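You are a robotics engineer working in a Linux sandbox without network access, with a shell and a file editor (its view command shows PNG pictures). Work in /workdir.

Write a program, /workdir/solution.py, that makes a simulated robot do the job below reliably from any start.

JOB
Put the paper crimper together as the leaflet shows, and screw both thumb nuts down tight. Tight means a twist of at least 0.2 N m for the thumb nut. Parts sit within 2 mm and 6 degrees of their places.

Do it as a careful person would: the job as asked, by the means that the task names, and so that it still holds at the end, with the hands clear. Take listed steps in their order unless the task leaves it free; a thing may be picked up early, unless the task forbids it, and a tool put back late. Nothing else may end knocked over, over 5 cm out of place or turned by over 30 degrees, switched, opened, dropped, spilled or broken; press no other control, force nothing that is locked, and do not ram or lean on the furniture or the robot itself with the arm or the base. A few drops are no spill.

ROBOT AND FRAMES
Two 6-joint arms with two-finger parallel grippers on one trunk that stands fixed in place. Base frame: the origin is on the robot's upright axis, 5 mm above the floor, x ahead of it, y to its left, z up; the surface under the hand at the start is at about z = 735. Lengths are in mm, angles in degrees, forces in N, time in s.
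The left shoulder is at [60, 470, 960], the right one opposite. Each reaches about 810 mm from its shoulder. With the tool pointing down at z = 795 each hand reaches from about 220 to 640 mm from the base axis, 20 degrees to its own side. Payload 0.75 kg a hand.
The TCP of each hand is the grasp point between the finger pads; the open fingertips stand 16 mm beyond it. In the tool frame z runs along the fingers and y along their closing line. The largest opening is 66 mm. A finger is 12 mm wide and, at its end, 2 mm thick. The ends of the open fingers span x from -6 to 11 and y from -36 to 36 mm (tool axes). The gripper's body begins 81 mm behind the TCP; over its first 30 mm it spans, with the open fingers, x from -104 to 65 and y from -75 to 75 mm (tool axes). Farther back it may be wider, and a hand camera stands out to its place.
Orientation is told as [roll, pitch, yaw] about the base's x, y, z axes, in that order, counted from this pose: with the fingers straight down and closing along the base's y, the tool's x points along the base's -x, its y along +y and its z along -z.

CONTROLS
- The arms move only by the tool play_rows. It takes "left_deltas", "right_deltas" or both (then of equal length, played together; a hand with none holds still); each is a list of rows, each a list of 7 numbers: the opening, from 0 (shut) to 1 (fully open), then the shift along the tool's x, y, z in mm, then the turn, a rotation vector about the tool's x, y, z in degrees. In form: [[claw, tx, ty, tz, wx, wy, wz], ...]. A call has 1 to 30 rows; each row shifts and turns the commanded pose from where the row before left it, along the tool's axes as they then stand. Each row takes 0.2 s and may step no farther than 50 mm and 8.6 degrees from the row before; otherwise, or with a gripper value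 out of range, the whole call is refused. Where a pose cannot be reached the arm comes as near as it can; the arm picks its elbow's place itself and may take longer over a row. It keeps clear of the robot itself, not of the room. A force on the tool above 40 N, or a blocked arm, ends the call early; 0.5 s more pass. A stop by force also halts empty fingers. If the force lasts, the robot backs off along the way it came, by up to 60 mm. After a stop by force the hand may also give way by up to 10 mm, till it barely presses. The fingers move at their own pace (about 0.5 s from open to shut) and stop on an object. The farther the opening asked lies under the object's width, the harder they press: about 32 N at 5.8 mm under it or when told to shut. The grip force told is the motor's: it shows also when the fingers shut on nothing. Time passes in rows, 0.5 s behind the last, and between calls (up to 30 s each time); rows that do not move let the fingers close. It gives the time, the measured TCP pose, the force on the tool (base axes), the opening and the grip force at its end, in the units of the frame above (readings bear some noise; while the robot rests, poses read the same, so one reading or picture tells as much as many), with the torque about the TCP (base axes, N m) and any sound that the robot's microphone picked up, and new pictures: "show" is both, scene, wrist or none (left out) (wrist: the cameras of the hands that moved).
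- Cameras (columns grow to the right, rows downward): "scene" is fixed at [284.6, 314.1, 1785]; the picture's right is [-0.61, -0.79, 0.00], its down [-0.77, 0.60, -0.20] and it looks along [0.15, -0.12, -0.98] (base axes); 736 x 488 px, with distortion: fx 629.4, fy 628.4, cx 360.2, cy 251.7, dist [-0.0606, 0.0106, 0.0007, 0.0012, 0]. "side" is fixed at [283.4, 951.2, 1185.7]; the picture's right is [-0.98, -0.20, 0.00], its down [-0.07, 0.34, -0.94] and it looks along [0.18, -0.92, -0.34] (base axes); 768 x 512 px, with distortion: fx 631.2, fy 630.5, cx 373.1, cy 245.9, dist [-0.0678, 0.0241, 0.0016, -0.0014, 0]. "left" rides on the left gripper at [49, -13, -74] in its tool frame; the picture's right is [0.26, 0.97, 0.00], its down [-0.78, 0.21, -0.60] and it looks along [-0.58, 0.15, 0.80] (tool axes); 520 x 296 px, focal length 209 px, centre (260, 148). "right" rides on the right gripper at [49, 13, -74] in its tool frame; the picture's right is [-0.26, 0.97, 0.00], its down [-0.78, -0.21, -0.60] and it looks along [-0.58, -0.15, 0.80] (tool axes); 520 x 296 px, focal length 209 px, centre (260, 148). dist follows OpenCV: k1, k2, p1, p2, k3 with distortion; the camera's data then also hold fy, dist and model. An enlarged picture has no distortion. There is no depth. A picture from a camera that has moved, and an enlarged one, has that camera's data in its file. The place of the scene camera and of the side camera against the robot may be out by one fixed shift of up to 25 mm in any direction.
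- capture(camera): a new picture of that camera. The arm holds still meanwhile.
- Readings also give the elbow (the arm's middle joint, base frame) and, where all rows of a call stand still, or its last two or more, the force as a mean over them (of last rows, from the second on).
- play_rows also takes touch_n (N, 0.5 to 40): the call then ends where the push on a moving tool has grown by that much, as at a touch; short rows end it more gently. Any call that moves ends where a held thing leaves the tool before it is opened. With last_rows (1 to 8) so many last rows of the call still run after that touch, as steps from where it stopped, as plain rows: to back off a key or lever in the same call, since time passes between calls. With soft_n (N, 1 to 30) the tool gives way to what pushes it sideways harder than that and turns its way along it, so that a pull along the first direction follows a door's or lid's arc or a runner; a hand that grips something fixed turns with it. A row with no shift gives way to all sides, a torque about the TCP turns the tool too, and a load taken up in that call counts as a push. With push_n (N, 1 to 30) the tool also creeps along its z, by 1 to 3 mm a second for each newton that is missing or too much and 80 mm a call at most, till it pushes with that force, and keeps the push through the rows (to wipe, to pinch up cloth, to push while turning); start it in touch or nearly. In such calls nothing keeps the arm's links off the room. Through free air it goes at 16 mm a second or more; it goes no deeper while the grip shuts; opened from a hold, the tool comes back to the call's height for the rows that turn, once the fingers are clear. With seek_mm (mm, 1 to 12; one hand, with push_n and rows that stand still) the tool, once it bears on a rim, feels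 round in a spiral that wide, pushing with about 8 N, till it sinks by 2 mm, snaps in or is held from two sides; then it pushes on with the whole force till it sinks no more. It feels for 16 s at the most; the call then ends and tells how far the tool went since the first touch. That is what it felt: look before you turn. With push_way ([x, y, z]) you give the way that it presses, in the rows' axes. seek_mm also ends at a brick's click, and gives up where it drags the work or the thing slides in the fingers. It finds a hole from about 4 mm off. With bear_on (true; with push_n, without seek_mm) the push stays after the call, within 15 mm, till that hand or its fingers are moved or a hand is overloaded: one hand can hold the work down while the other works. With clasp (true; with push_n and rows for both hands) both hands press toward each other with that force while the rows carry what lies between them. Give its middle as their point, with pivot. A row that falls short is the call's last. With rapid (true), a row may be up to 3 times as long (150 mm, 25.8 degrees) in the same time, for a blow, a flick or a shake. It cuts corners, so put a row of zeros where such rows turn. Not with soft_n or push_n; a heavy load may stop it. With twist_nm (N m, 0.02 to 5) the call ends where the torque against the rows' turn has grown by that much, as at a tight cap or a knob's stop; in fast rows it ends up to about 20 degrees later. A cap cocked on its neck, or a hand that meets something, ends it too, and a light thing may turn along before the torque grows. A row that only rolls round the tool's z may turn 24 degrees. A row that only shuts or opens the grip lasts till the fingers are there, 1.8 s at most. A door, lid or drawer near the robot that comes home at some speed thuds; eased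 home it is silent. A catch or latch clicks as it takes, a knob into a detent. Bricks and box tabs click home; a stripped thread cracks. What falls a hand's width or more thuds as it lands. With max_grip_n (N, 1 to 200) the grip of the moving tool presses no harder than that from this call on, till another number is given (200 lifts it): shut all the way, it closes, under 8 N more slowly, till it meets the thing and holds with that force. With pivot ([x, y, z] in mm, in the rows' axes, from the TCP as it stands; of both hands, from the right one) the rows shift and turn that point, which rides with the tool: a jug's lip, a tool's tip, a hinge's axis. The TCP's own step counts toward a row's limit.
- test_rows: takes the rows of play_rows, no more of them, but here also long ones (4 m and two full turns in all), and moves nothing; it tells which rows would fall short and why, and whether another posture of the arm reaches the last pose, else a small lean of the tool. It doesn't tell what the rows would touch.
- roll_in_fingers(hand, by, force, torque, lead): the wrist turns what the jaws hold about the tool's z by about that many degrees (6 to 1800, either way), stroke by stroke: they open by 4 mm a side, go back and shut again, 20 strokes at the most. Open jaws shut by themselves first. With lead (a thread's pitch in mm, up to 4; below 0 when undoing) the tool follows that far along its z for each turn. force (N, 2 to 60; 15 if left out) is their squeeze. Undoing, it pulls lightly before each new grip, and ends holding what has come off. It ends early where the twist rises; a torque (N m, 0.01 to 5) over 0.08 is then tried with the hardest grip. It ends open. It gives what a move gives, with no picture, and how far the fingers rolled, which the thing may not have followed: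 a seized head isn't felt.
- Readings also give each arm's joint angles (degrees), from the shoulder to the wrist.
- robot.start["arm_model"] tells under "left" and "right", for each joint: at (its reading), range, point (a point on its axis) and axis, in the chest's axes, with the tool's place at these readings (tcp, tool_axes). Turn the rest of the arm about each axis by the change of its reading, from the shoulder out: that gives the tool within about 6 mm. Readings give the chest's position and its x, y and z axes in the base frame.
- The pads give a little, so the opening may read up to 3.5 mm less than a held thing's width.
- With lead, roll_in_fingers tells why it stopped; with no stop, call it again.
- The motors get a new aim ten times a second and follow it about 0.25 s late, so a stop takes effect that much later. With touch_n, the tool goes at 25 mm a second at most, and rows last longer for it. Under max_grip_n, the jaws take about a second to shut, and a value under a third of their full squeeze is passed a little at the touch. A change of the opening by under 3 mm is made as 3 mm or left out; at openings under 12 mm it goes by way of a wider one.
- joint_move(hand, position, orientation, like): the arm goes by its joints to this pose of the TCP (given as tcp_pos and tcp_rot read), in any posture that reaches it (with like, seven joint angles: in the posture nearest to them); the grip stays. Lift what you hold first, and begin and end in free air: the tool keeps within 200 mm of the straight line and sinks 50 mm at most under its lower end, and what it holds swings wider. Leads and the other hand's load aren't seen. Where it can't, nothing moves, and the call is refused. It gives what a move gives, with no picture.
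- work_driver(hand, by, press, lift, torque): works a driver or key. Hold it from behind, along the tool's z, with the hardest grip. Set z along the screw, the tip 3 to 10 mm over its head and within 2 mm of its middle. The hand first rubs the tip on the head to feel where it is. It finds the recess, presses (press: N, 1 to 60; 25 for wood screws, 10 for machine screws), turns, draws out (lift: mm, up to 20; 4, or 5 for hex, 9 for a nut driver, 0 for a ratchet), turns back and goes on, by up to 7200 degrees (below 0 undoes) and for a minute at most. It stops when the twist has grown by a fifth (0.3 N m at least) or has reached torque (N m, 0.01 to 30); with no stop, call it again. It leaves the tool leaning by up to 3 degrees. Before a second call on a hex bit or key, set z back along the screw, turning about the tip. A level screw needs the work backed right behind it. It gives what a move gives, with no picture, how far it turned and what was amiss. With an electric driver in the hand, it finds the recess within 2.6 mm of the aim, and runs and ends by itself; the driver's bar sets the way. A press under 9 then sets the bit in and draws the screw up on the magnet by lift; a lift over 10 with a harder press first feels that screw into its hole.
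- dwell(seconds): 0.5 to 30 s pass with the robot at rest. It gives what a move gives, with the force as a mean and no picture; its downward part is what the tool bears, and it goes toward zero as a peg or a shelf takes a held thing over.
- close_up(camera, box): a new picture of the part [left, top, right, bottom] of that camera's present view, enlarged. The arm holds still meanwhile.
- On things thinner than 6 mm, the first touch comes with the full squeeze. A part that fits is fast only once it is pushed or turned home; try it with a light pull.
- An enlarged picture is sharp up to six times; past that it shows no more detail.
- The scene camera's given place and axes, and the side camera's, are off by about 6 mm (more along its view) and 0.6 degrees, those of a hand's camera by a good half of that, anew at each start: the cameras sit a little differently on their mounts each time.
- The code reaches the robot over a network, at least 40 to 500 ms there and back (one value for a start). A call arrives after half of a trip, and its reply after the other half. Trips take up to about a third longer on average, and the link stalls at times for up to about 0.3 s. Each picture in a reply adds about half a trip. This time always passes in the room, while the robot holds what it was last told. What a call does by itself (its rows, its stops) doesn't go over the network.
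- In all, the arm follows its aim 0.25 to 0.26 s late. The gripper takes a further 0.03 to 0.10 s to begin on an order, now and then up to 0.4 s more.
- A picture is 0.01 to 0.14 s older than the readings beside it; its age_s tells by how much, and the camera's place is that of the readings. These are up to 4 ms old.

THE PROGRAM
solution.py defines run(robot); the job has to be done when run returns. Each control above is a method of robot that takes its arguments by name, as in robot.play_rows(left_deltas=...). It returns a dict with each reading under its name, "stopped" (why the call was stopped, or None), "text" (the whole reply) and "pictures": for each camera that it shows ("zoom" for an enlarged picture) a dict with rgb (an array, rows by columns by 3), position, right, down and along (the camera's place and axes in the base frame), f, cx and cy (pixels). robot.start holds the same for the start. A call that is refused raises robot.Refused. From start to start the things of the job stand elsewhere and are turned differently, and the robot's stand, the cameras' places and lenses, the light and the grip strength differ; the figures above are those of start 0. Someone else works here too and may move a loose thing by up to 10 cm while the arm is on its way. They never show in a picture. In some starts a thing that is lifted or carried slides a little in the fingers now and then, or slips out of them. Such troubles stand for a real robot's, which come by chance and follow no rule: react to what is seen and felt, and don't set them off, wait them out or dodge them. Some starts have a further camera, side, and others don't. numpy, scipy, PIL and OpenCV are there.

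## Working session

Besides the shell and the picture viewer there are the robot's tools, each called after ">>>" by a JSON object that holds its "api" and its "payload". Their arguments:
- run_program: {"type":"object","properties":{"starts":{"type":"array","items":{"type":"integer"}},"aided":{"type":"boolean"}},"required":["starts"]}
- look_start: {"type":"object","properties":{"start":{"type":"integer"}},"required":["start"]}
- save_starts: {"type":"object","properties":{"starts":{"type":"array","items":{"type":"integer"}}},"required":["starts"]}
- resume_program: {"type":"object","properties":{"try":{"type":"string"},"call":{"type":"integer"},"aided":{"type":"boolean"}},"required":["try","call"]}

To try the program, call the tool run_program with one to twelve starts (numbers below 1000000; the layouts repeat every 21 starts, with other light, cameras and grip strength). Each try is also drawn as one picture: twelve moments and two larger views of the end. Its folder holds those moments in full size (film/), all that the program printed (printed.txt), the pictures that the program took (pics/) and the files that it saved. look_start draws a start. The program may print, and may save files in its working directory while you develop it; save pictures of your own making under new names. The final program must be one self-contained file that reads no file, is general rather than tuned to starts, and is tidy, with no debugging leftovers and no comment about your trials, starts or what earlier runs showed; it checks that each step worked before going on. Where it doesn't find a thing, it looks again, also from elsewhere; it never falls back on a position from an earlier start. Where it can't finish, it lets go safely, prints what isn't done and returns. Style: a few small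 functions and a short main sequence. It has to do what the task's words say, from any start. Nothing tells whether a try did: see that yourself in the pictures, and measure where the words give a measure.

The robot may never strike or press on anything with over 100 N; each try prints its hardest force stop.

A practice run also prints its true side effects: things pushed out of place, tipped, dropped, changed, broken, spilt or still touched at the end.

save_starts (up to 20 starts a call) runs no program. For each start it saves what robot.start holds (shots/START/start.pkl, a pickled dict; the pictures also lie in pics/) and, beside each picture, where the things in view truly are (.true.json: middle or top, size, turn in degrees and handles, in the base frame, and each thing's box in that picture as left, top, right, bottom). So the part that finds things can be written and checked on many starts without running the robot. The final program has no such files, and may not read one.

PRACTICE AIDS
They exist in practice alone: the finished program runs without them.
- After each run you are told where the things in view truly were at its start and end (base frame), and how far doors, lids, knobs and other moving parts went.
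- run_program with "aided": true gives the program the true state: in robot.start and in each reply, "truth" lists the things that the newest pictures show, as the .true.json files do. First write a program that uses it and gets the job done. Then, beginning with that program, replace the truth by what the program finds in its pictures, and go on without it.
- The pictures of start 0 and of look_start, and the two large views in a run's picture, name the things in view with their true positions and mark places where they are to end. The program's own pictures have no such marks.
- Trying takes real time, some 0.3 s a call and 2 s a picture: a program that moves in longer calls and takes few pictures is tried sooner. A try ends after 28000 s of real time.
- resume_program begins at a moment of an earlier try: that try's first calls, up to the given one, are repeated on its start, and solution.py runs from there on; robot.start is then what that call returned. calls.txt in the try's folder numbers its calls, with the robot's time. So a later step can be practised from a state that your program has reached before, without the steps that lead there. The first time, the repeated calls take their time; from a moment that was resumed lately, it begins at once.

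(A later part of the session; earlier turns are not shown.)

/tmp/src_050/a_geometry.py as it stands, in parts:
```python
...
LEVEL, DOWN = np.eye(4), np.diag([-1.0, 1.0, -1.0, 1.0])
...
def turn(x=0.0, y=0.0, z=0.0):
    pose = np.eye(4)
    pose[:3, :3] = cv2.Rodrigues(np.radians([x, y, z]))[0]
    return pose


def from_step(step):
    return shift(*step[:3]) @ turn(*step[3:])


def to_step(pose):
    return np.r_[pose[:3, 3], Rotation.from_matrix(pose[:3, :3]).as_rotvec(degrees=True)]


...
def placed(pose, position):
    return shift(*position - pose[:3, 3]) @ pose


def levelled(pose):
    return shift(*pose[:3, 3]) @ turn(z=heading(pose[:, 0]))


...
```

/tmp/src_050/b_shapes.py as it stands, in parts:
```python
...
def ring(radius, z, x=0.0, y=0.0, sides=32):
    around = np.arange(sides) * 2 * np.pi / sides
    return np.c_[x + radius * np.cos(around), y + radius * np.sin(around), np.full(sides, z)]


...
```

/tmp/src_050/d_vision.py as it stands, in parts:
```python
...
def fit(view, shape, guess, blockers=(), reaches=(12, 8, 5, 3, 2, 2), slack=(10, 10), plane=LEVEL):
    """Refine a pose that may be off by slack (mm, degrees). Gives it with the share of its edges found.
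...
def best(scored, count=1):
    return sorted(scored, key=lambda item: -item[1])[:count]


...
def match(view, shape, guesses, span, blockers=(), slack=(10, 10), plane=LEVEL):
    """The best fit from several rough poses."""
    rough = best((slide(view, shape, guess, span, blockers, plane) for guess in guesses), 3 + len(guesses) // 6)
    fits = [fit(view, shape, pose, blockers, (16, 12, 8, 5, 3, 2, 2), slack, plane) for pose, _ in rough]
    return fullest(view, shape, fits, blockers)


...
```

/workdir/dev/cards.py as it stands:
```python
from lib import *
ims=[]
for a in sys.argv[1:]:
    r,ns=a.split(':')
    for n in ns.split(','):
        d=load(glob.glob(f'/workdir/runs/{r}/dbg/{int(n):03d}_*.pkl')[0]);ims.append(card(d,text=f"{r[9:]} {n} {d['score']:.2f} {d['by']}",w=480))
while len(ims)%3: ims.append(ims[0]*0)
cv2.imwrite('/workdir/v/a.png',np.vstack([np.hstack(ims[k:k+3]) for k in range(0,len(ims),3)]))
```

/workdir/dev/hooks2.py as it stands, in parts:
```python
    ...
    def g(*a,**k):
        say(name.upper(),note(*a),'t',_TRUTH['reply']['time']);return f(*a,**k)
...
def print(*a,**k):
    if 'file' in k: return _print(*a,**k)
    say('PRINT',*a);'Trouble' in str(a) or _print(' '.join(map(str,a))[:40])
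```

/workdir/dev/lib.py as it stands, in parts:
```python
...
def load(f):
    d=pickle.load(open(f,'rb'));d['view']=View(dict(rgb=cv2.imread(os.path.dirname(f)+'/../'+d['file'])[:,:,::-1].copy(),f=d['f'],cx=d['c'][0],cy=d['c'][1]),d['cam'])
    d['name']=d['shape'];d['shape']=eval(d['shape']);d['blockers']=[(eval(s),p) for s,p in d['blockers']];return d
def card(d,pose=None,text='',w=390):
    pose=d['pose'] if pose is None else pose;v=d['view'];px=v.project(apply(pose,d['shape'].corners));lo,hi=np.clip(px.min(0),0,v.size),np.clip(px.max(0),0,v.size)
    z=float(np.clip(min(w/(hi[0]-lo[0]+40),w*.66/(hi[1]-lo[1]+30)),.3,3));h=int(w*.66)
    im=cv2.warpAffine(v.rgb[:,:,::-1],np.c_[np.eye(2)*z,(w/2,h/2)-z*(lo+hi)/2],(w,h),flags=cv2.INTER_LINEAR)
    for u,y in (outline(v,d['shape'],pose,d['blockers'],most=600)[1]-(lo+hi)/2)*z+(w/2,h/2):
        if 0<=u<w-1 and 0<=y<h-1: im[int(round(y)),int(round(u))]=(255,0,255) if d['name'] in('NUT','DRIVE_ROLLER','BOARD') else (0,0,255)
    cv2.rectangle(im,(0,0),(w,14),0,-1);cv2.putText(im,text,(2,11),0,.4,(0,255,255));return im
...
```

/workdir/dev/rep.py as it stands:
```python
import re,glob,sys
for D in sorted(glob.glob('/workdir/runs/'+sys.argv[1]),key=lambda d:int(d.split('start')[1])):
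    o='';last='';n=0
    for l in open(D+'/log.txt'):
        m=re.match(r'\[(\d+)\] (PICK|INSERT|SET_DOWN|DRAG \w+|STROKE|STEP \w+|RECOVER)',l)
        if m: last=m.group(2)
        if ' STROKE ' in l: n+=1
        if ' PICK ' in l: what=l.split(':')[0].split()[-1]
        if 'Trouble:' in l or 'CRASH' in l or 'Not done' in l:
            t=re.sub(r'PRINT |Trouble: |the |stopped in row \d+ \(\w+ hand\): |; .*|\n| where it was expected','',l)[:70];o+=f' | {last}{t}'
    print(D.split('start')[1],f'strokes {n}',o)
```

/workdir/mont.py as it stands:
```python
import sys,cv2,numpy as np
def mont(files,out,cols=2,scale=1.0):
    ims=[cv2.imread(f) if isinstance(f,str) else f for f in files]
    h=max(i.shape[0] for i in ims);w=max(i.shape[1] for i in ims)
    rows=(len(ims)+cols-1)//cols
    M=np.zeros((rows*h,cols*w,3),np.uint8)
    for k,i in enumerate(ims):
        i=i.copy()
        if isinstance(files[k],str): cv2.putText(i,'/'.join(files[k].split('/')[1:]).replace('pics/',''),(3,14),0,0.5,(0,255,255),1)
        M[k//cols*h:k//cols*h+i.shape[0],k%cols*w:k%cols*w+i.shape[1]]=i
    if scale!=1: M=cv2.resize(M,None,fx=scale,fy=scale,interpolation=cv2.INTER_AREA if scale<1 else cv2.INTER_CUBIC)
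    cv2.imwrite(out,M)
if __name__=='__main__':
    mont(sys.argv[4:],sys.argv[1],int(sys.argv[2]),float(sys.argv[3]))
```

>>> {"api": "run_program", "payload": {"starts": [317,318,322,323,324,325,326,327,328,329,330,331]}}

```text
start 317: the program ran to its end; ended at 2103 s after 1205 calls; force stops 4, the hardest at 40 N; side effects: none; picture: runs/050_start317/film.png
truly, at the start (base frame, mm): crimper frame middle [543.0, 294.0, 794.0], turned -116.0 degrees; drive roller middle [583.0, 78.0, 767.0], turned 90.0 degrees; upper roller middle [517.0, 84.0, 767.0], turned -88.0 degrees; bearing block middle [470.0, -113.0, 751.0], turned 106.0 degrees; bearing block middle [468.0, 158.0, 744.0], turned -16.0 degrees; top plate middle [450.0, 75.0, 759.0], turned -86.0 degrees; thumb nut middle [480.0, -185.0, 743.0], turned -153.0 degrees; thumb nut middle [303.0, -15.0, 743.0], turned 113.0 degrees; crimper parts board middle [527.0, 15.0, 754.0], turned -86.0 degrees
truly, at the end (base frame, mm): crimper frame middle [538.0, 295.0, 794.0], turned -117.0 degrees; drive roller middle [533.0, 285.0, 782.0], turned 153.0 degrees; upper roller middle [538.0, 295.0, 811.0], turned -27.0 degrees; bearing block middle [556.0, 330.0, 824.0], turned 63.0 degrees; bearing block middle [520.0, 260.0, 824.0], turned 63.0 degrees; top plate middle [538.0, 295.0, 837.0], turned 62.0 degrees; thumb nut middle [539.0, 339.0, 849.0], turned 55.0 degrees; thumb nut middle [537.0, 251.0, 849.0], turned -146.0 degrees
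A thumb nut is down, with 0.40 N m at th
A thumb nut is down, with 0.40 N m at th
The crimper is assembled and both thumb

start 318: the program ran to its end; ended at 2023 s after 1023 calls; force stops 0; side effects: none; picture: runs/050_start318/film.png
truly, at the start (base frame, mm): crimper frame middle [489.0, 314.0, 791.0], turned -77.0 degrees; drive roller middle [544.0, 117.0, 764.0], turned 102.0 degrees; upper roller middle [478.0, 115.0, 764.0], turned -86.0 degrees; bearing block middle [591.0, 119.0, 748.0], turned -178.0 degrees; bearing block middle [561.0, -156.0, 740.0], turned -40.0 degrees; top plate middle [412.0, 97.0, 756.0], turned -79.0 degrees; thumb nut middle [439.0, -158.0, 740.0], turned 33.0 degrees; thumb nut middle [567.0, 22.0, 748.0], turned -113.0 degrees; crimper parts board middle [496.0, 47.0, 751.0], turned -79.0 degrees; crimper leaflet middle [745.0, 332.0, 864.0], turned -89.0 degrees
truly, at the end (base frame, mm): crimper frame middle [489.0, 314.0, 791.0], turned -77.0 degrees; drive roller middle [491.0, 304.0, 779.0], turned -166.0 degrees; upper roller middle [488.0, 315.0, 808.0], turned -167.0 degrees; bearing block middle [498.0, 275.0, 821.0], turned 103.0 degrees; bearing block middle [479.0, 353.0, 821.0], turned 103.0 degrees; top plate middle [489.0, 315.0, 834.0], turned -77.0 degrees; thumb nut middle [461.0, 349.0, 846.0], turned 142.0 degrees; thumb nut middle [516.0, 280.0, 846.0], turned 134.0 degrees
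A thumb nut is down, with 0.38 N m at th
A thumb nut is down, with 0.36 N m at th
The crimper is assembled and both thumb

start 322: the program ran to its end; ended at 2105 s after 1200 calls; force stops 0; side effects: none; picture: runs/050_start322/film.png
truly, at the start (base frame, mm): crimper frame middle [530.0, 258.0, 800.0], turned -77.0 degrees; drive roller middle [571.0, 22.0, 773.0], turned 90.0 degrees; upper roller middle [505.0, 29.0, 773.0], turned -82.0 degrees; bearing block middle [442.0, -254.0, 749.0], turned 5.0 degrees; bearing block middle [289.0, 52.0, 749.0], turned 157.0 degrees; top plate middle [437.0, 21.0, 765.0], turned -87.0 degrees; thumb nut middle [598.0, 130.0, 749.0], turned -100.0 degrees; thumb nut middle [590.0, -221.0, 749.0], turned 54.0 degrees; crimper parts board middle [514.0, -40.0, 761.0], turned -87.0 degrees
truly, at the end (base frame, mm): crimper frame middle [514.0, 269.0, 800.0], turned -80.0 degrees; drive roller middle [515.0, 260.0, 788.0], turned -170.0 degrees; upper roller middle [513.0, 270.0, 817.0], turned -170.0 degrees; bearing block middle [506.0, 309.0, 830.0], turned 100.0 degrees; bearing block middle [521.0, 230.0, 830.0], turned 100.0 degrees; top plate middle [513.0, 269.0, 843.0], turned -80.0 degrees; thumb nut middle [539.0, 233.0, 855.0], turned 172.0 degrees; thumb nut middle [488.0, 305.0, 855.0], turned -17.0 degrees
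A thumb nut is down, with 0.38 N m at th
A thumb nut is down, with 0.39 N m at th
The crimper is assembled and both thumb

start 323: the program ran to its end; ended at 3244 s after 2099 calls; force stops 0; side effects: none; picture: runs/050_start323/film.png
truly, at the start (base frame, mm): crimper frame middle [556.0, 181.0, 790.0], turned -57.0 degrees; drive roller middle [612.0, -57.0, 763.0], turned 92.0 degrees; upper roller middle [547.0, -51.0, 763.0], turned -90.0 degrees; bearing block middle [394.0, -17.0, 739.0], turned -83.0 degrees; bearing block middle [690.0, -183.0, 741.0], turned 94.0 degrees; top plate middle [479.0, -61.0, 755.0], turned -86.0 degrees; thumb nut middle [569.0, -176.0, 747.0], turned 120.0 degrees; thumb nut middle [265.0, -90.0, 739.0], turned 34.0 degrees; crimper parts board middle [557.0, -121.0, 750.0], turned -86.0 degrees
truly, at the end (base frame, mm): crimper frame middle [496.0, 238.0, 790.0], turned -59.0 degrees; drive roller middle [501.0, 229.0, 778.0], turned 31.0 degrees; upper roller middle [495.0, 238.0, 807.0], turned -149.0 degrees; bearing block middle [516.0, 204.0, 820.0], turned -59.0 degrees; bearing block middle [475.0, 272.0, 820.0], turned -59.0 degrees; top plate middle [495.0, 237.0, 833.0], turned -59.0 degrees; thumb nut middle [533.0, 213.0, 845.0], turned 7.0 degrees; thumb nut middle [459.0, 262.0, 845.0], turned -147.0 degrees
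A thumb nut is down, with 0.28 N m at th
A thumb nut is down, with 0.28 N m at th
Not done: put the parts board back

start 324: the program ran to its end; ended at 1967 s after 1179 calls; force stops 0; side effects: none; picture: runs/050_start324/film.png
truly, at the start (base frame, mm): crimper frame middle [534.0, 260.0, 797.0], turned -94.0 degrees; drive roller middle [594.0, 80.0, 770.0], turned 95.0 degrees; upper roller middle [528.0, 82.0, 770.0], turned -86.0 degrees; bearing block middle [638.0, -46.0, 754.0], turned 63.0 degrees; bearing block middle [436.0, -107.0, 748.0], turned 36.0 degrees; top plate middle [461.0, 69.0, 762.0], turned -83.0 degrees; thumb nut middle [548.0, -167.0, 746.0], turned 178.0 degrees; thumb nut middle [384.0, 105.0, 746.0], turned -142.0 degrees; crimper parts board middle [542.0, 14.0, 757.0], turned -83.0 degrees; crimper leaflet middle [783.0, 290.0, 870.0], turned -84.0 degrees
truly, at the end (base frame, mm): crimper frame middle [532.0, 259.0, 797.0], turned -94.0 degrees; drive roller middle [531.0, 250.0, 785.0], turned 176.0 degrees; upper roller middle [533.0, 259.0, 814.0], turned 172.0 degrees; bearing block middle [529.0, 220.0, 827.0], turned -94.0 degrees; bearing block middle [535.0, 299.0, 827.0], turned -94.0 degrees; top plate middle [533.0, 259.0, 840.0], turned -94.0 degrees; thumb nut middle [516.0, 301.0, 852.0], turned -129.0 degrees; thumb nut middle [548.0, 218.0, 852.0], turned 100.0 degrees
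A thumb nut is down, with 0.29 N m at th
A thumb nut is down, with 0.33 N m at th
The crimper is assembled and both thumb

start 325: the program ran to its end; ended at 775 s after 463 calls; force stops 0; side effects: none; picture: runs/050_start325/film.png
truly, at the start (base frame, mm): crimper frame middle [547.0, 261.0, 793.0], turned -100.0 degrees; drive roller middle [605.0, 78.0, 766.0], turned 89.0 degrees; upper roller middle [539.0, 86.0, 766.0], turned -84.0 degrees; bearing block middle [592.0, -104.0, 750.0], turned -111.0 degrees; bearing block middle [295.0, 90.0, 742.0], turned 66.0 degrees; top plate middle [471.0, 79.0, 758.0], turned -88.0 degrees; thumb nut middle [499.0, -194.0, 742.0], turned -180.0 degrees; thumb nut middle [452.0, -175.0, 742.0], turned -20.0 degrees; crimper parts board middle [546.0, 16.0, 754.0], turned -88.0 degrees; bee stand middle [707.0, 342.0, 1370.0], turned -89.0 degrees
truly, at the end (base frame, mm): 
Not done: fit the drive roller, fit the

start 326: the program ran to its end; ended at 2370 s after 1185 calls; force stops 0; side effects: none; picture: runs/050_start326/film.png
truly, at the start (base frame, mm): crimper frame middle [495.0, 152.0, 800.0], turned -100.0 degrees; drive roller middle [553.0, -32.0, 773.0], turned 93.0 degrees; upper roller middle [487.0, -25.0, 773.0], turned -86.0 degrees; bearing block middle [331.0, -281.0, 749.0], turned 177.0 degrees; bearing block middle [579.0, -155.0, 757.0], turned -170.0 degrees; top plate middle [420.0, -35.0, 765.0], turned -86.0 degrees; thumb nut middle [474.0, -160.0, 757.0], turned 97.0 degrees; thumb nut middle [555.0, -211.0, 757.0], turned -56.0 degrees; crimper parts board middle [497.0, -95.0, 760.0], turned -86.0 degrees; crimper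 leaflet middle [758.0, 168.0, 873.0], turned -87.0 degrees
truly, at the end (base frame, mm): crimper frame middle [479.0, 178.0, 800.0], turned -100.0 degrees; drive roller middle [478.0, 168.0, 788.0], turned 170.0 degrees; upper roller middle [479.0, 178.0, 817.0], turned 170.0 degrees; bearing block middle [472.0, 139.0, 830.0], turned -100.0 degrees; bearing block middle [486.0, 217.0, 830.0], turned 80.0 degrees; top plate middle [479.0, 178.0, 843.0], turned -100.0 degrees; thumb nut middle [468.0, 221.0, 855.0], turned -162.0 degrees; thumb nut middle [491.0, 135.0, 855.0], turned 150.0 degrees
A thumb nut is down, with 0.41 N m at th
A thumb nut is down, with 0.43 N m at th
The crimper is assembled and both thumb

start 327: the program ran to its end; ended at 2650 s after 1396 calls; force stops 0; side effects: none; picture: runs/050_start327/film.png
truly, at the start (base frame, mm): crimper frame middle [564.0, 242.0, 796.0], turned -87.0 degrees; drive roller middle [589.0, 40.0, 769.0], turned 95.0 degrees; upper roller middle [523.0, 42.0, 769.0], turned -86.0 degrees; bearing block middle [605.0, -47.0, 753.0], turned -57.0 degrees; bearing block middle [425.0, -123.0, 746.0], turned 104.0 degrees; top plate middle [456.0, 28.0, 761.0], turned -83.0 degrees; thumb nut middle [345.0, -219.0, 745.0], turned -143.0 degrees; thumb nut middle [477.0, -256.0, 745.0], turned 18.0 degrees; crimper parts board middle [537.0, -27.0, 757.0], turned -83.0 degrees
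truly, at the end (base frame, mm): crimper frame middle [520.0, 295.0, 796.0], turned -77.0 degrees; drive roller middle [522.0, 285.0, 784.0], turned -167.0 degrees; upper roller middle [520.0, 296.0, 813.0], turned -167.0 degrees; bearing block middle [510.0, 334.0, 827.0], turned -77.0 degrees; top plate middle [519.0, 296.0, 839.0], turned -77.0 degrees; thumb nut middle [547.0, 261.0, 851.0], turned 167.0 degrees; thumb nut middle [492.0, 330.0, 851.0], turned -105.0 degrees
A thumb nut is down, with 0.39 N m at th
A thumb nut is down, with 0.41 N m at th
The crimper is assembled and both thumb

start 328: the program ran to its end; ended at 1906 s after 1148 calls; force stops 0; side effects: none; picture: runs/050_start328/film.png
truly, at the start (base frame, mm): crimper frame middle [522.0, 234.0, 803.0], turned -90.0 degrees; drive roller middle [634.0, -20.0, 776.0], turned 82.0 degrees; upper roller middle [570.0, -5.0, 776.0], turned -86.0 degrees; bearing block middle [485.0, 104.0, 753.0], turned -159.0 degrees; bearing block middle [394.0, -78.0, 753.0], turned -129.0 degrees; top plate middle [502.0, -4.0, 768.0], turned -94.0 degrees; thumb nut middle [548.0, -197.0, 760.0], turned 150.0 degrees; thumb nut middle [637.0, 214.0, 752.0], turned 56.0 degrees; crimper parts board middle [570.0, -75.0, 764.0], turned -94.0 degrees
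truly, at the end (base frame, mm): crimper frame middle [517.0, 289.0, 803.0], turned -89.0 degrees; drive roller middle [517.0, 279.0, 791.0], turned -179.0 degrees; upper roller middle [517.0, 289.0, 821.0], turned 1.0 degrees; bearing block middle [517.0, 249.0, 834.0], turned -89.0 degrees; bearing block middle [516.0, 329.0, 834.0], turned -89.0 degrees; top plate middle [516.0, 289.0, 846.0], turned -89.0 degrees; thumb nut middle [497.0, 329.0, 858.0], turned -111.0 degrees; thumb nut middle [536.0, 249.0, 858.0], turned -16.0 degrees
A thumb nut is down, with 0.38 N m at th
A thumb nut is down, with 0.37 N m at th
The crimper is assembled and both thumb

start 329: the program ran to its end; ended at 1223 s after 917 calls; force stops 0; side effects: none; picture: runs/050_start329/film.png
truly, at the start (base frame, mm): crimper frame middle [546.0, 178.0, 800.0], turned -75.0 degrees; drive roller middle [598.0, -55.0, 773.0], turned 101.0 degrees; upper roller middle [532.0, -55.0, 773.0], turned -86.0 degrees; bearing block middle [643.0, 69.0, 749.0], turned 100.0 degrees; bearing block middle [477.0, -226.0, 757.0], turned -168.0 degrees; top plate middle [466.0, -72.0, 765.0], turned -80.0 degrees; thumb nut middle [418.0, 209.0, 749.0], turned -148.0 degrees; thumb nut middle [644.0, -236.0, 757.0], turned -169.0 degrees; crimper parts board middle [549.0, -123.0, 760.0], turned -80.0 degrees
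truly, at the end (base frame, mm): crimper frame middle [546.0, 178.0, 800.0], turned -75.0 degrees; drive roller middle [598.0, -55.0, 773.0], turned 101.0 degrees; upper roller middle [532.0, -55.0, 773.0], turned -86.0 degrees; bearing block middle [643.0, 69.0, 749.0], turned 100.0 degrees; bearing block middle [477.0, -226.0, 757.0], turned -168.0 degrees; top plate middle [466.0, -72.0, 765.0], turned -80.0 degrees; thumb nut middle [418.0, 209.0, 749.0], turned -148.0 degrees; thumb nut middle [644.0, -236.0, 757.0], turned -169.0 degrees
Not done: find the parts, scramble, fit

start 330: the program ran to its end; ended at 2192 s after 1168 calls; force stops 0; side effects: none; picture: runs/050_start330/film.png
truly, at the start (base frame, mm): crimper frame middle [532.0, 183.0, 806.0], turned -108.0 degrees; drive roller middle [608.0, -34.0, 779.0], turned 104.0 degrees; upper roller middle [542.0, -35.0, 779.0], turned -101.0 degrees; bearing block middle [391.0, 11.0, 755.0], turned -114.0 degrees; bearing block middle [311.0, 9.0, 755.0], turned 61.0 degrees; top plate middle [476.0, -51.0, 771.0], turned -80.0 degrees; thumb nut middle [677.0, -196.0, 763.0], turned -47.0 degrees; thumb nut middle [602.0, -215.0, 763.0], turned 93.0 degrees; crimper leaflet middle [797.0, 134.0, 880.0], turned -86.0 degrees; crimper parts board middle [559.0, -103.0, 767.0], turned -80.0 degrees
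truly, at the end (base frame, mm): crimper frame middle [527.0, 251.0, 806.0], turned -108.0 degrees; drive roller middle [524.0, 242.0, 794.0], turned 162.0 degrees; upper roller middle [528.0, 251.0, 823.0], turned 162.0 degrees; bearing block middle [515.0, 214.0, 837.0], turned -108.0 degrees; bearing block middle [540.0, 289.0, 837.0], turned -108.0 degrees; top plate middle [527.0, 251.0, 849.0], turned -108.0 degrees; thumb nut middle [522.0, 295.0, 861.0], turned -133.0 degrees; thumb nut middle [533.0, 207.0, 861.0], turned -98.0 degrees
A thumb nut is down, with 0.38 N m at th
A thumb nut is down, with 0.41 N m at th
The crimper is assembled and both thumb

start 331: the program ran to its end; ended at 2233 s after 1222 calls; force stops 0; side effects: none; picture: runs/050_start331/film.png
truly, at the start (base frame, mm): crimper frame middle [530.0, 115.0, 805.0], turned -86.0 degrees; drive roller middle [618.0, -70.0, 778.0], turned 84.0 degrees; upper roller middle [553.0, -58.0, 778.0], turned -92.0 degrees; bearing block middle [637.0, -307.0, 754.0], turned 136.0 degrees; bearing block middle [302.0, -144.0, 754.0], turned 150.0 degrees; top plate middle [485.0, -60.0, 770.0], turned -92.0 degrees; thumb nut middle [282.0, 45.0, 754.0], turned 28.0 degrees; thumb nut middle [453.0, -267.0, 757.0], turned 8.0 degrees; crimper parts board middle [556.0, -128.0, 765.0], turned -92.0 degrees
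truly, at the end (base frame, mm): crimper frame middle [489.0, 229.0, 805.0], turned -89.0 degrees; drive roller middle [490.0, 220.0, 793.0], turned 2.0 degrees; upper roller middle [489.0, 229.0, 822.0], turned -179.0 degrees; bearing block middle [488.0, 269.0, 835.0], turned -89.0 degrees; bearing block middle [490.0, 189.0, 835.0], turned -89.0 degrees; top plate middle [489.0, 230.0, 848.0], turned -89.0 degrees; thumb nut middle [509.0, 190.0, 860.0], turned -130.0 degrees; thumb nut middle [469.0, 269.0, 860.0], turned 61.0 degrees
A thumb nut is down, with 0.37 N m at th
A thumb nut is down, with 0.40 N m at th
The crimper is assembled and both thumb
```

```bash
cd /workdir; python dev/rep.py '050*' | cut -c1-420; head -22 runs/050_start329/log.txt | cut -c1-150
```

```text
317 strokes 18  | INSERT[311] left arm stopped: held thing left tool | PICK[811] right arm stopped: force on tool passed its limit at 40 N (readi | PICK[837] right arm stopped: force on tool passed its limit at 40 N (readi | PICK[862] right arm stopped: force on tool passed its limit at 40 N (readi | PICK[888] right arm stopped: force on tool passed its limit at 40 N (readi
318 strokes 18  | PICK[192] bearing block is not
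322 strokes 18  | STEP scramble[115] thumb nut is not | PICK[343] left arm stopped: held thing left tool
323 strokes 22  | STEP get_ready[81] views do not agree | RECOVER[189] views do not agree | RECOVER[297] views do not agree | RECOVER[403] views do not agree | RECOVER[511] views do not agree | PICK[717] bearing block is not | PICK[1062] fingers missed bearing block | DRAG parts[1917] fingers missed parts board | DRAG parts[1943] fingers missed parts board | DRAG parts[1967] fingers missed parts board | DRAG parts[19
324 strokes 18  | PICK[151] thumb nut is not
325 strokes 0  | SET_DOWN[257] left arm stopped: held thing left tool | RECOVER[287] drive roller is out of reach | RECOVER[312] drive roller is out of reach | RECOVER[337] drive roller is out of reach | RECOVER[362] drive roller is out of reach | RECOVER[387] drive roller is out of reach | RECOVER[412] drive roller is out of reach | RECOVER[437] drive roller is out of reach | RECOVER[462] Not done: fit drive roller,
326 strokes 18 
327 strokes 18  | STEP scramble[123] thumb nut is not | PICK[196] right arm stopped: held thing left tool | PICK[248] right arm stopped: held thing left tool | PICK[409] left arm stopped: held thing left tool | INSERT[756] top plate does not go in | PICK[1131] left arm stopped: held thing left tool
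328 strokes 18  | PICK[177] bearing block is not
329 strokes 0  | STEP get_ready[82] views do not agree | RECOVER[203] views do not agree | RECOVER[315] views do not agree | RECOVER[428] views do not agree | RECOVER[546] views do not agree | RECOVER[661] views do not agree | RECOVER[771] views do not agree | RECOVER[884] views do not agree | RECOVER[917] Not done: find parts, scramble, fit drive roller, fit upper roll
330 strokes 18 
331 strokes 18  | INSERT[390] left arm stopped: held thing left tool
[0] STEP get_ready  t 0.0
[37] search scene 23.6s
[37]    leaflet: [694.4 160.3 736.5] yaw -79.4 tilt 8.2
[37]    frame: [555.9 179.5 734.3] yaw -75.1 tilt 0.0
[37]    parts board: [ 557.7 -127.2  735. ] yaw -80.4 tilt 0.0
[37]    drive roller: [606.4 -47.3 766.7] yaw -80.0 tilt 0.0
[37]    upper roller: [541.1 -58.7 766.6] yaw -80.1 tilt 0.0
[37]    top plate: [473.1 -75.1 761.5] yaw -80.0 tilt 7.2
[37]    thumb nut: [ 654.7 -242.6  751. ] yaw 0.7 tilt 0.0
[37]    thumb nut: [424.9 210.2 743. ] yaw 0.5 tilt 0.0
[37]    bearing block: [653.3  69.2 743. ] yaw 100.0 tilt 0.0
[37]    bearing block: [ 485.3 -232.5  751. ] yaw 12.6 tilt 0.0
[82] PRINT Trouble: the views do not agree
[82] RECOVER  t 119.3
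[117] search scene 23.3s
[117]    leaflet: [694.4 160.4 736.4] yaw -79.4 tilt 8.1
[117]    frame: [555.9 179.5 734.3] yaw -75.2 tilt 0.0
[117]    parts board: [ 557.7 -127.2  735. ] yaw -80.4 tilt 0.0
[117]    drive roller: [606.4 -47.3 766.7] yaw -80.0 tilt 0.0
[117]    upper roller: [541.1 -58.7 766.6] yaw -80.1 tilt 0.0
[117]    top plate: [473.1 -75.1 761.5] yaw -80.0 tilt 7.2
[117]    thumb nut: [ 654.7 -242.5  751. ] yaw 0.5 tilt 0.0
```

```bash
cd /workdir/dev; cat > q.py <<'E'
from lib import *
L=[]
for r in ('050_start329','050_start323'):
  l=[]
  for f in sorted(glob.glob(f'/workdir/runs/{r}/dbg/0*.pkl')):
    d=pickle.load(open(f,'rb'))
    if d['by'].startswith('sightings') and d['call']<83: p=d['pose'];print(f[-13:-4],d['call'],round(d['score'],2),p[:3,3].round(),to_step(placed(p,np.zeros(3)))[5].round(1),(p[:2,2]*57).round(1),d['cam'][:3,3].round());l.append(f.split('/')[-1][:3])
  L.append(r+':'+','.join(l))
os.system('python cards.py '+L[0])
E
python q.py
```

```text
031_PLATE 40 0.74 [466. -76. 753.] -84.6 [-16.8  -2.6] [ 361. -136. 1002.]
032_PLATE 43 0.94 [466. -73. 764.] -84.1 [ 3.3 -3.4] [ 320. -137.  974.]
033_PLATE 47 0.89 [472. -78. 765.] -85.6 [ 1.7 -2.6] [ 404. -228.  973.]
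034_PLATE 51 0.61 [457. -81. 759.] -85.5 [-4.1 -2.4] [324. -48. 985.]
035_PLATE 55 0.94 [463. -77. 762.] -84.6 [ 3.3 -2.3] [ 318. -136.  973.]
036_PLATE 60 0.62 [457. -77. 762.] -74.6 [-5.1  2. ] [308. -18. 968.]
037_PLATE 63 0.6 [474. -67. 764.] -73.3 [-6.5  1.7] [334.   6. 979.]
038_PLATE 67 0.73 [464. -76. 775.] -74.2 [-6.   2.2] [427.  90. 970.]
039_FRAME 71 0.79 [543. 166. 742.] -69.8 [0.8 4.7] [452. 202. 984.]
040_FRAME 74 0.74 [547. 180. 745.] -69.2 [2.1 6.3] [413. 342. 954.]
041_FRAME 78 0.78 [549. 195. 741.] -67.5 [2.8 4.4] [351. 219. 963.]
042_FRAME 82 0.79 [526. 176. 726.] -69.1 [3.2 6. ] [351.  91. 947.]
028_PLATE 37 0.82 [479. -73. 755.] -83.0 [2.  1.9] [ 361. -140.  997.]
029_PLATE 40 0.56 [483. -80. 752.] -82.3 [ 1.2 -2.1] [ 409. -227.  973.]
030_PLATE 44 0.96 [484. -69. 751.] -83.6 [-1.   3.4] [319. -47. 978.]
031_PLATE 48 0.91 [479. -74. 747.] -84.1 [1.7 3.2] [ 539. -186.  997.]
032_PLATE 51 0.54 [476. -81. 748.] -82.5 [ 1.9 -4.2] [ 495. -228.  980.]
033_PLATE 54 0.7 [465. -73. 767.] -82.1 [3.3 2.1] [ 358.  -99. 1002.]
034_PLATE 59 0.91 [481. -76. 763.] -86.7 [-2.2  2. ] [311. -10. 966.]
035_PLATE 63 0.9 [487. -60. 761.] -84.6 [-3.1 -0.2] [332.  14. 972.]
036_PLATE 67 0.88 [482. -73. 758.] -86.5 [-1.   1.9] [512.  73. 982.]
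037_FRAME 70 0.71 [563. 171. 734.] -57.6 [-2.5  1.1] [451. 198. 988.]
038_FRAME 73 0.74 [535. 163. 728.] -59.9 [1.2 0.6] [412. 331. 958.]
039_FRAME 77 0.72 [559. 196. 731.] -55.8 [-1.6 -2.2] [345. 219. 959.]
040_FRAME 81 0.77 [555. 161. 735.] -59.3 [-0.9  1.9] [341.  91. 946.]
```

View /workdir/v/a.png

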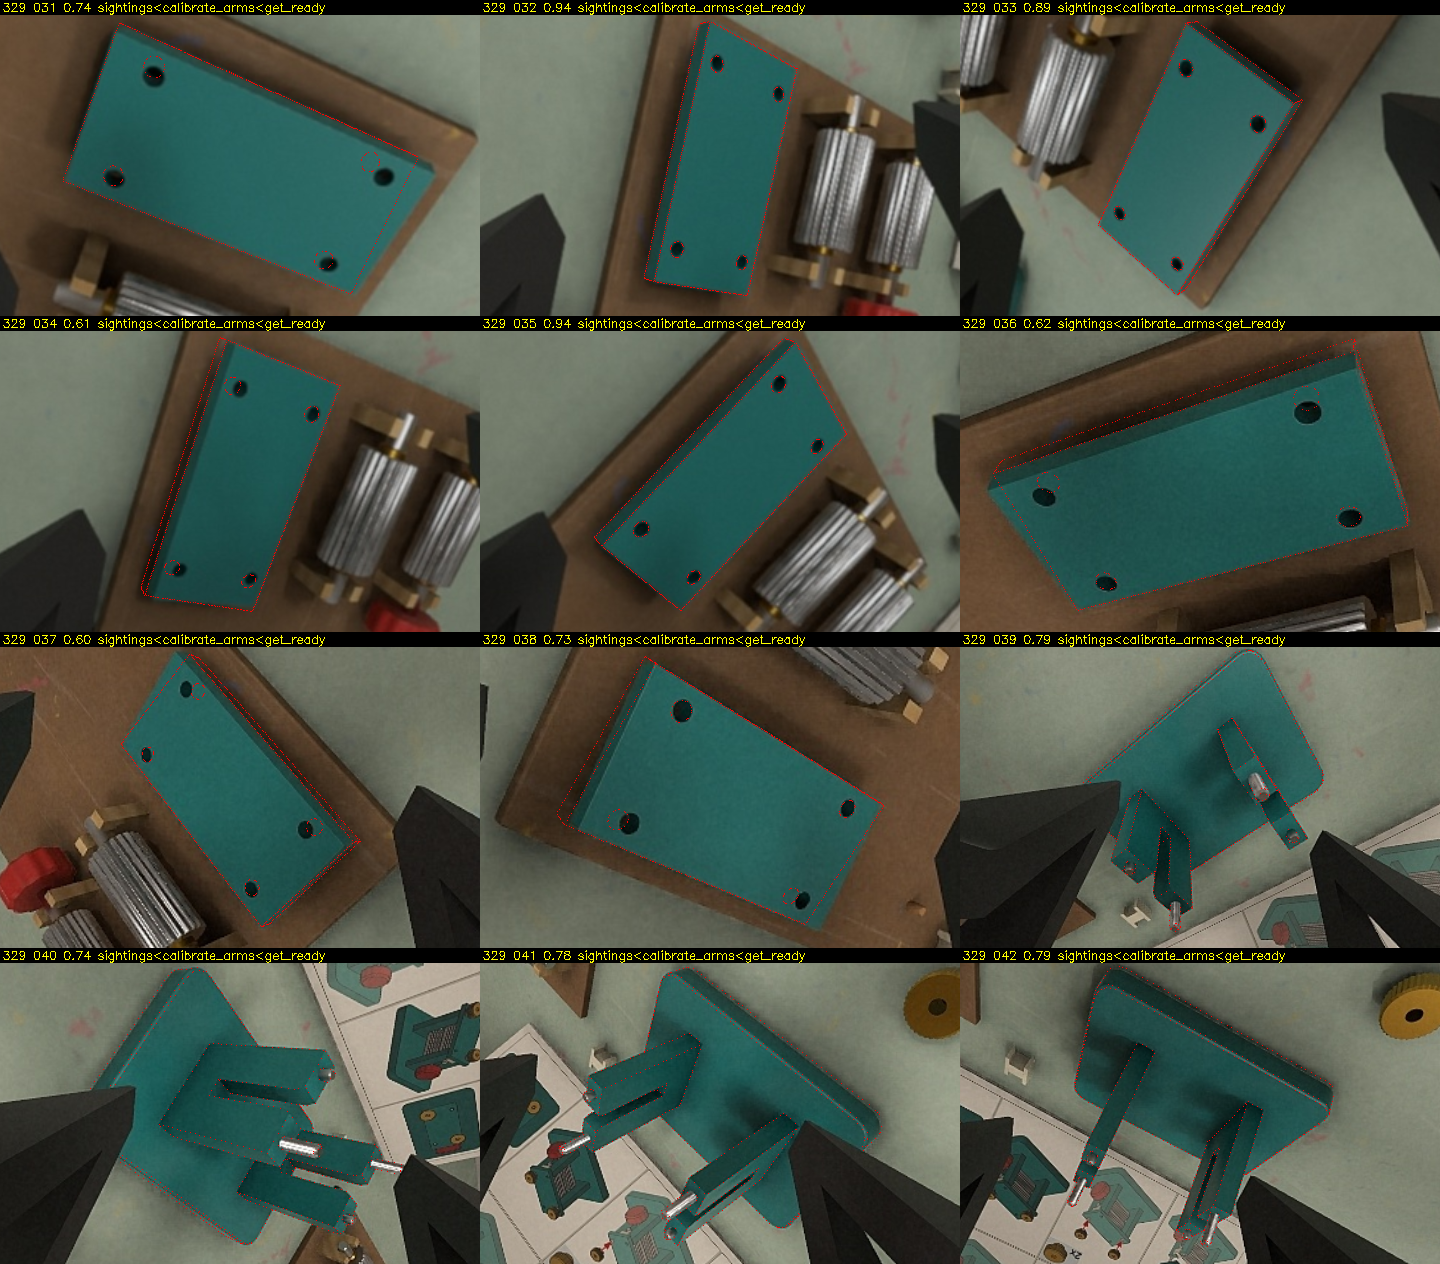

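```bash
cd /workdir/dev; grep -h "top plate: " ../runs/0[345]*/log.txt | grep -v PICK | grep -o "tilt [0-9.]*" | sort | uniq -c | sort -k3 -n | tr '\n' ' '; grep -m2 "top plate: " ../runs/050_start323/log.txt;  grep "cal L" ../runs/050_start323/log.txt; cat > q.py <<'E'
import os;os.environ['OPENBLAS_NUM_THREADS']='1'
from lib import *
from multiprocessing import Pool
cv2.setNumThreads(1)
def job(f):
    d=pickle.load(open(f,'rb'))
    if not d['by'].startswith('sightings') or d['call']>110: return
    d=load(f);v,S,B=d['view'],d['shape'],d['blockers'];old=fit(v,S,d['pose'],B,slack=(30,10));g=levelled(d['guesses'][0])
    p,_=match(v,S,[g@turn(z=y) for y in (0,-4,4)],50,B,(30,10));a=fit(v,S,p,B,slack=(30,10))
    b=match(v,S,[p]+[p@turn(*t) for t in ring(6,0,sides=6)],4,B,(30,10))
    c=best(fit(v,S,p@turn(*t),B,(16,12,8,5,3,2,2),(30,10)) for t in [(0,0,0),*ring(6,0,sides=6)])[0]
    return f[14:-4],d['name'],old[1],a[1],b[1],c[1]
if __name__=='__main__':
    R=[r for r in Pool(2).map(job,sorted(glob.glob('/workdir/runs/0[45]*/dbg/0[2-5]*_[PF]*.pkl')),4) if r]
    for k in('PLATE','FRAME'):
        A=np.array([r[2:] for r in R if r[1]==k]);print(k,len(A));print(np.sort(A,0)[:24].T)
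    print([r[0] for r in R if r[-1]<(.8 if r[1]=='PLATE' else .6)])
E
time python q.py
```

```text
     95 tilt 0     308 tilt 0.0       3 tilt 7.0      16 tilt 7.2       1 tilt 7.3 [34]    top plate: [471.8 -74.1 759. ] yaw -86.0 tilt 0.0
[110]    top plate: [471.8 -74.1 759. ] yaw -86.0 tilt 0.0
[621] cal L [ 2.   0.7 -0.7 -0.5  2.7 -0.7  0.1  0.2] R [ 0.4  1.6 -1.2  0.9 -3.5 -0.   0.2  0.1] table 729.0 scene [-17.4   0.9  12.7   0.1  -0.8  -1.5]
PLATE 370
[[0.53 0.55 0.57 0.59 0.6  0.61 0.61 0.62 0.68 0.71 0.71 0.71 0.73 0.73 0.74 0.75 0.75 0.75 0.76 0.77 0.78 0.78 0.78 0.79]
 [0.54 0.55 0.56 0.6  0.6  0.63 0.71 0.71 0.71 0.73 0.75 0.75 0.75 0.76 0.77 0.78 0.78 0.78 0.79 0.79 0.79 0.79 0.79 0.79]
 [0.57 0.71 0.71 0.73 0.75 0.75 0.75 0.76 0.77 0.78 0.78 0.79 0.79 0.79 0.79 0.79 0.8  0.8  0.8  0.8  0.8  0.8  0.81 0.81]
 [0.55 0.57 0.65 0.71 0.71 0.72 0.72 0.73 0.75 0.75 0.75 0.76 0.77 0.78 0.78 0.79 0.79 0.79 0.79 0.79 0.8  0.8  0.8  0.8 ]]
FRAME 183
[[0.29 0.42 0.45 0.66 0.67 0.68 0.68 0.68 0.68 0.68 0.69 0.69 0.69 0.69 0.69 0.7  0.7  0.7  0.7  0.7  0.7  0.71 0.71 0.71]
 [0.27 0.39 0.45 0.67 0.67 0.68 0.68 0.68 0.68 0.68 0.69 0.69 0.69 0.69 0.69 0.7  0.7  0.7  0.7  0.7  0.7  0.71 0.71 0.71]
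 [0.32 0.67 0.68 0.68 0.68 0.69 0.69 0.69 0.69 0.69 0.69 0.69 0.7  0.7  0.7  0.7  0.71 0.71 0.71 0.71 0.71 0.71 0.71 0.72]
 [0.32 0.67 0.68 0.68 0.68 0.68 0.69 0.69 0.69 0.69 0.69 0.7  0.7  0.7  0.7  0.7  0.71 0.71 0.71 0.71 0.71 0.72 0.72 0.72]]
['043_start1019/dbg/032_PLATE', '043_start1019/dbg/035_PLATE', '043_start1025/dbg/036_PLATE', '043_start147/dbg/040_PLATE', '043_start163/dbg/037_PLATE', '044_start1097/dbg/037_PLATE', '044_start147/dbg/040_PLATE', '044_start302/dbg/028_PLATE', '044_start302/dbg/030_PLATE', '044_start302/dbg/031_PLATE', '044_start306/dbg/030_PLATE', '044_start306/dbg/032_PLATE', '045_start309/dbg/039_PLATE', '045_start310/dbg/038_PLATE', '045_start312/dbg/044_FRAME', '045_start317/dbg/036_PLATE', '045_start319/dbg/029_PLATE', '050_start317/dbg/036_PLATE', '050_start318/dbg/033_PLATE', '050_start323/dbg/029_PLATE', '050_start323/dbg/032_PLATE', '050_start323/dbg/033_PLATE', '050_start324/dbg/033_PLATE', '050_start327/dbg/039_PLATE']
real	3m28.165s
user	6m34.265s
sys	0m6.295s
```

```bash
cd /workdir/dev; cat > q.py <<'E'
from lib import *
ims=[]
for n in ['050_start323/dbg/029_PLATE','050_start323/dbg/032_PLATE','050_start323/dbg/033_PLATE','045_start312/dbg/044_FRAME','044_start302/dbg/028_PLATE','044_start302/dbg/030_PLATE']:
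    d=load(f'/workdir/runs/{n}.pkl');v,S,B=d['view'],d['shape'],d['blockers'];g=levelled(d['guesses'][0])
    p,_=match(v,S,[g@turn(z=y) for y in (0,-4,4)],50,B,(30,10));o=[]
    for k in range(3):
        p,s=match(v,S,[p]+[p@turn(*t) for t in ring(6,0,sides=6)],4,B,(30,10));o.append(round(s,2))
        if k==0: ims.append(card(d,p,f'{n[9:]} {s:.2f}',480))
    T=[turn(*t) for t in np.vstack([[0,0,0],5*np.eye(3),-5*np.eye(3)])];q=g;oo=[]
    for span in (50,8,4): q,s=match(v,S,[q@t for t in T],span,B,(30,10));oo.append(round(s,2))
    print(n,*o,to_step(inv(g)@p),'|',*oo,to_step(inv(g)@q))
cv2.imwrite('/workdir/v/a.png',np.vstack([np.hstack(ims[k:k+3]) for k in range(0,len(ims),3)]))
E
python q.py
```

```text
050_start323/dbg/029_PLATE 0.9 0.9 0.9 [ -2.97  11.97 -12.52   1.01  -3.79   1.81] | 0.9 0.9 0.9 [ -2.96  11.96 -12.5    0.99  -3.8    1.81]
050_start323/dbg/032_PLATE 0.94 0.94 0.94 [ -2.15   4.19 -14.51  -0.35  -3.19   2.41] | 0.94 0.94 0.94 [ -2.13   4.19 -14.48  -0.34  -3.22   2.41]
050_start323/dbg/033_PLATE 0.71 0.71 0.71 [-1.68 -6.49  8.11 -3.71 -1.78  3.83] | 0.95 0.95 0.95 [ -8.67   4.46 -12.77   0.06  -3.03   3.22]
045_start312/dbg/044_FRAME 0.32 0.33 0.33 [ 58.11  17.75  13.3   -6.44 -14.15  -6.7 ] | 0.32 0.36 0.38 [-7.28  3.43 15.07 -5.96  7.36  3.19]
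044_start302/dbg/028_PLATE 0.92 0.92 0.92 [13.6  19.79 -5.57  0.33 -3.56  1.9 ] | 0.92 0.92 0.92 [13.6  19.8  -5.59  0.35 -3.55  1.91]
044_start302/dbg/030_PLATE 0.89 0.9 0.9 [12.24 22.05 -7.97  1.15 -4.2   1.54] | 0.89 0.9 0.9 [12.28 22.02 -7.9   1.16 -4.24  1.53]
```

View /workdir/v/a.png

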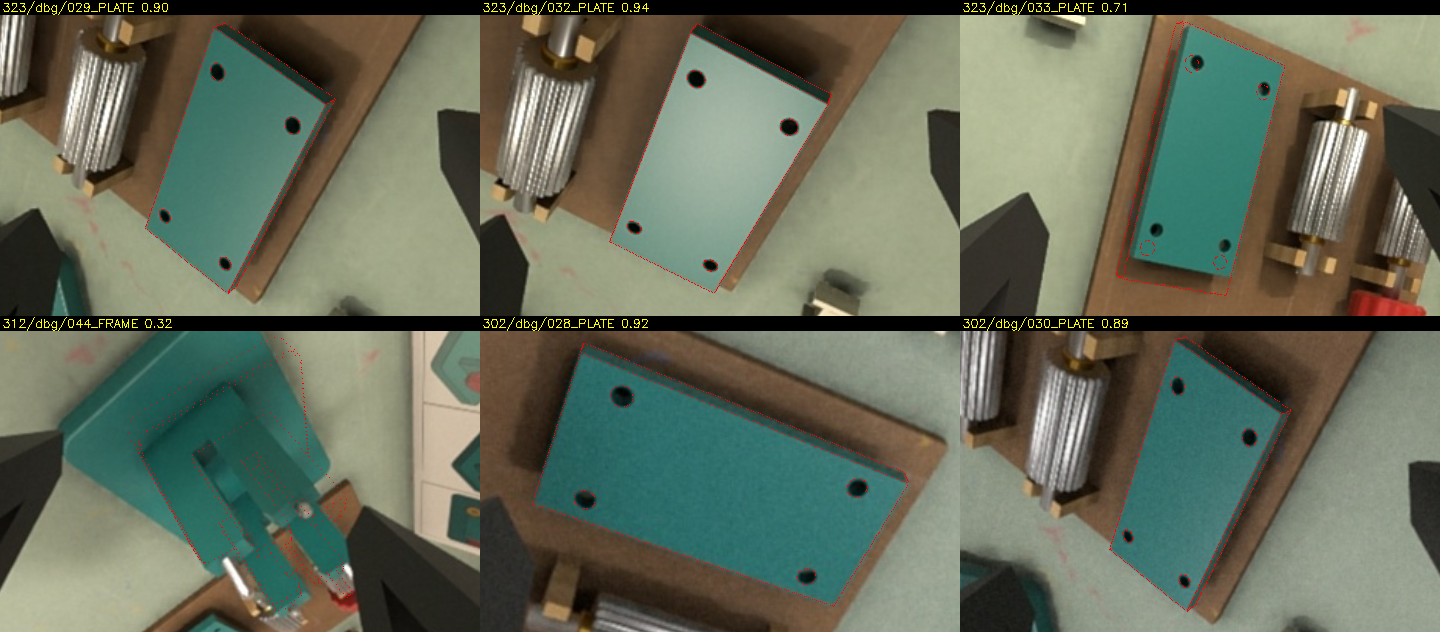

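```bash
cd /workdir/dev; cat > cal.py <<'E'
import os;os.environ['OPENBLAS_NUM_THREADS']='1'
from lib import *
from multiprocessing import Pool
cv2.setNumThreads(1)
T=[LEVEL]+[from_step(sign*step) for step in np.diag([0,0,12,5,5,5.])[2:] for sign in (-1,1)]
def job(f):
    d=pickle.load(open(f,'rb'))
    if not d['by'].startswith('sightings') or d['call']>110: return
    d=load(f);v,S,B=d['view'],d['shape'],d['blockers'];p=levelled(d['guesses'][0]);o=[]
    for span in (50,12,4): p,s=match(v,S,[p@t for t in T],span,B,(30,10));o.append(s)
    return f[14:-4],d['name'],*o
if __name__=='__main__':
    R=[r for r in Pool(2).map(job,sorted(glob.glob('/workdir/runs/0[45]*/dbg/0[2-5]*_[PF]*.pkl')),4) if r]
    for k in('PLATE','FRAME'):
        A=np.array([r[2:] for r in R if r[1]==k]);print(k,len(A));print(np.sort(A,0)[:24].T)
    print([(r[0],round(r[-1],2)) for r in R if r[-1]<(.77 if r[1]=='PLATE' else .6)])
E
time python cal.py
```

```text
PLATE 370
[[0.71 0.73 0.75 0.75 0.75 0.76 0.77 0.78 0.79 0.79 0.79 0.79 0.79 0.79 0.79 0.8  0.8  0.8  0.8  0.8  0.81 0.81 0.81 0.81]
 [0.71 0.73 0.75 0.75 0.75 0.76 0.77 0.78 0.78 0.79 0.79 0.79 0.79 0.79 0.79 0.8  0.8  0.8  0.8  0.8  0.8  0.81 0.81 0.81]
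 [0.71 0.73 0.75 0.75 0.75 0.76 0.77 0.78 0.78 0.79 0.79 0.79 0.79 0.79 0.8  0.8  0.8  0.8  0.8  0.8  0.81 0.81 0.81 0.81]]
FRAME 183
[[0.32 0.38 0.54 0.67 0.67 0.68 0.68 0.68 0.69 0.69 0.69 0.69 0.69 0.69 0.7  0.7  0.7  0.7  0.7  0.7  0.71 0.71 0.71 0.71]
 [0.67 0.68 0.68 0.68 0.69 0.69 0.69 0.69 0.69 0.69 0.69 0.69 0.7  0.7  0.7  0.7  0.7  0.7  0.71 0.71 0.72 0.72 0.72 0.72]
 [0.67 0.68 0.68 0.68 0.68 0.69 0.69 0.69 0.69 0.7  0.7  0.7  0.7  0.7  0.7  0.7  0.71 0.71 0.71 0.71 0.71 0.71 0.72 0.72]]
[('043_start1019/dbg/035_PLATE', np.float64(0.73)), ('043_start163/dbg/037_PLATE', np.float64(0.71)), ('045_start317/dbg/036_PLATE', np.float64(0.75)), ('045_start319/dbg/029_PLATE', np.float64(0.75)), ('050_start317/dbg/036_PLATE', np.float64(0.75)), ('050_start327/dbg/039_PLATE', np.float64(0.76))]
real	3m41.908s
user	7m1.742s
sys	0m5.295s
```

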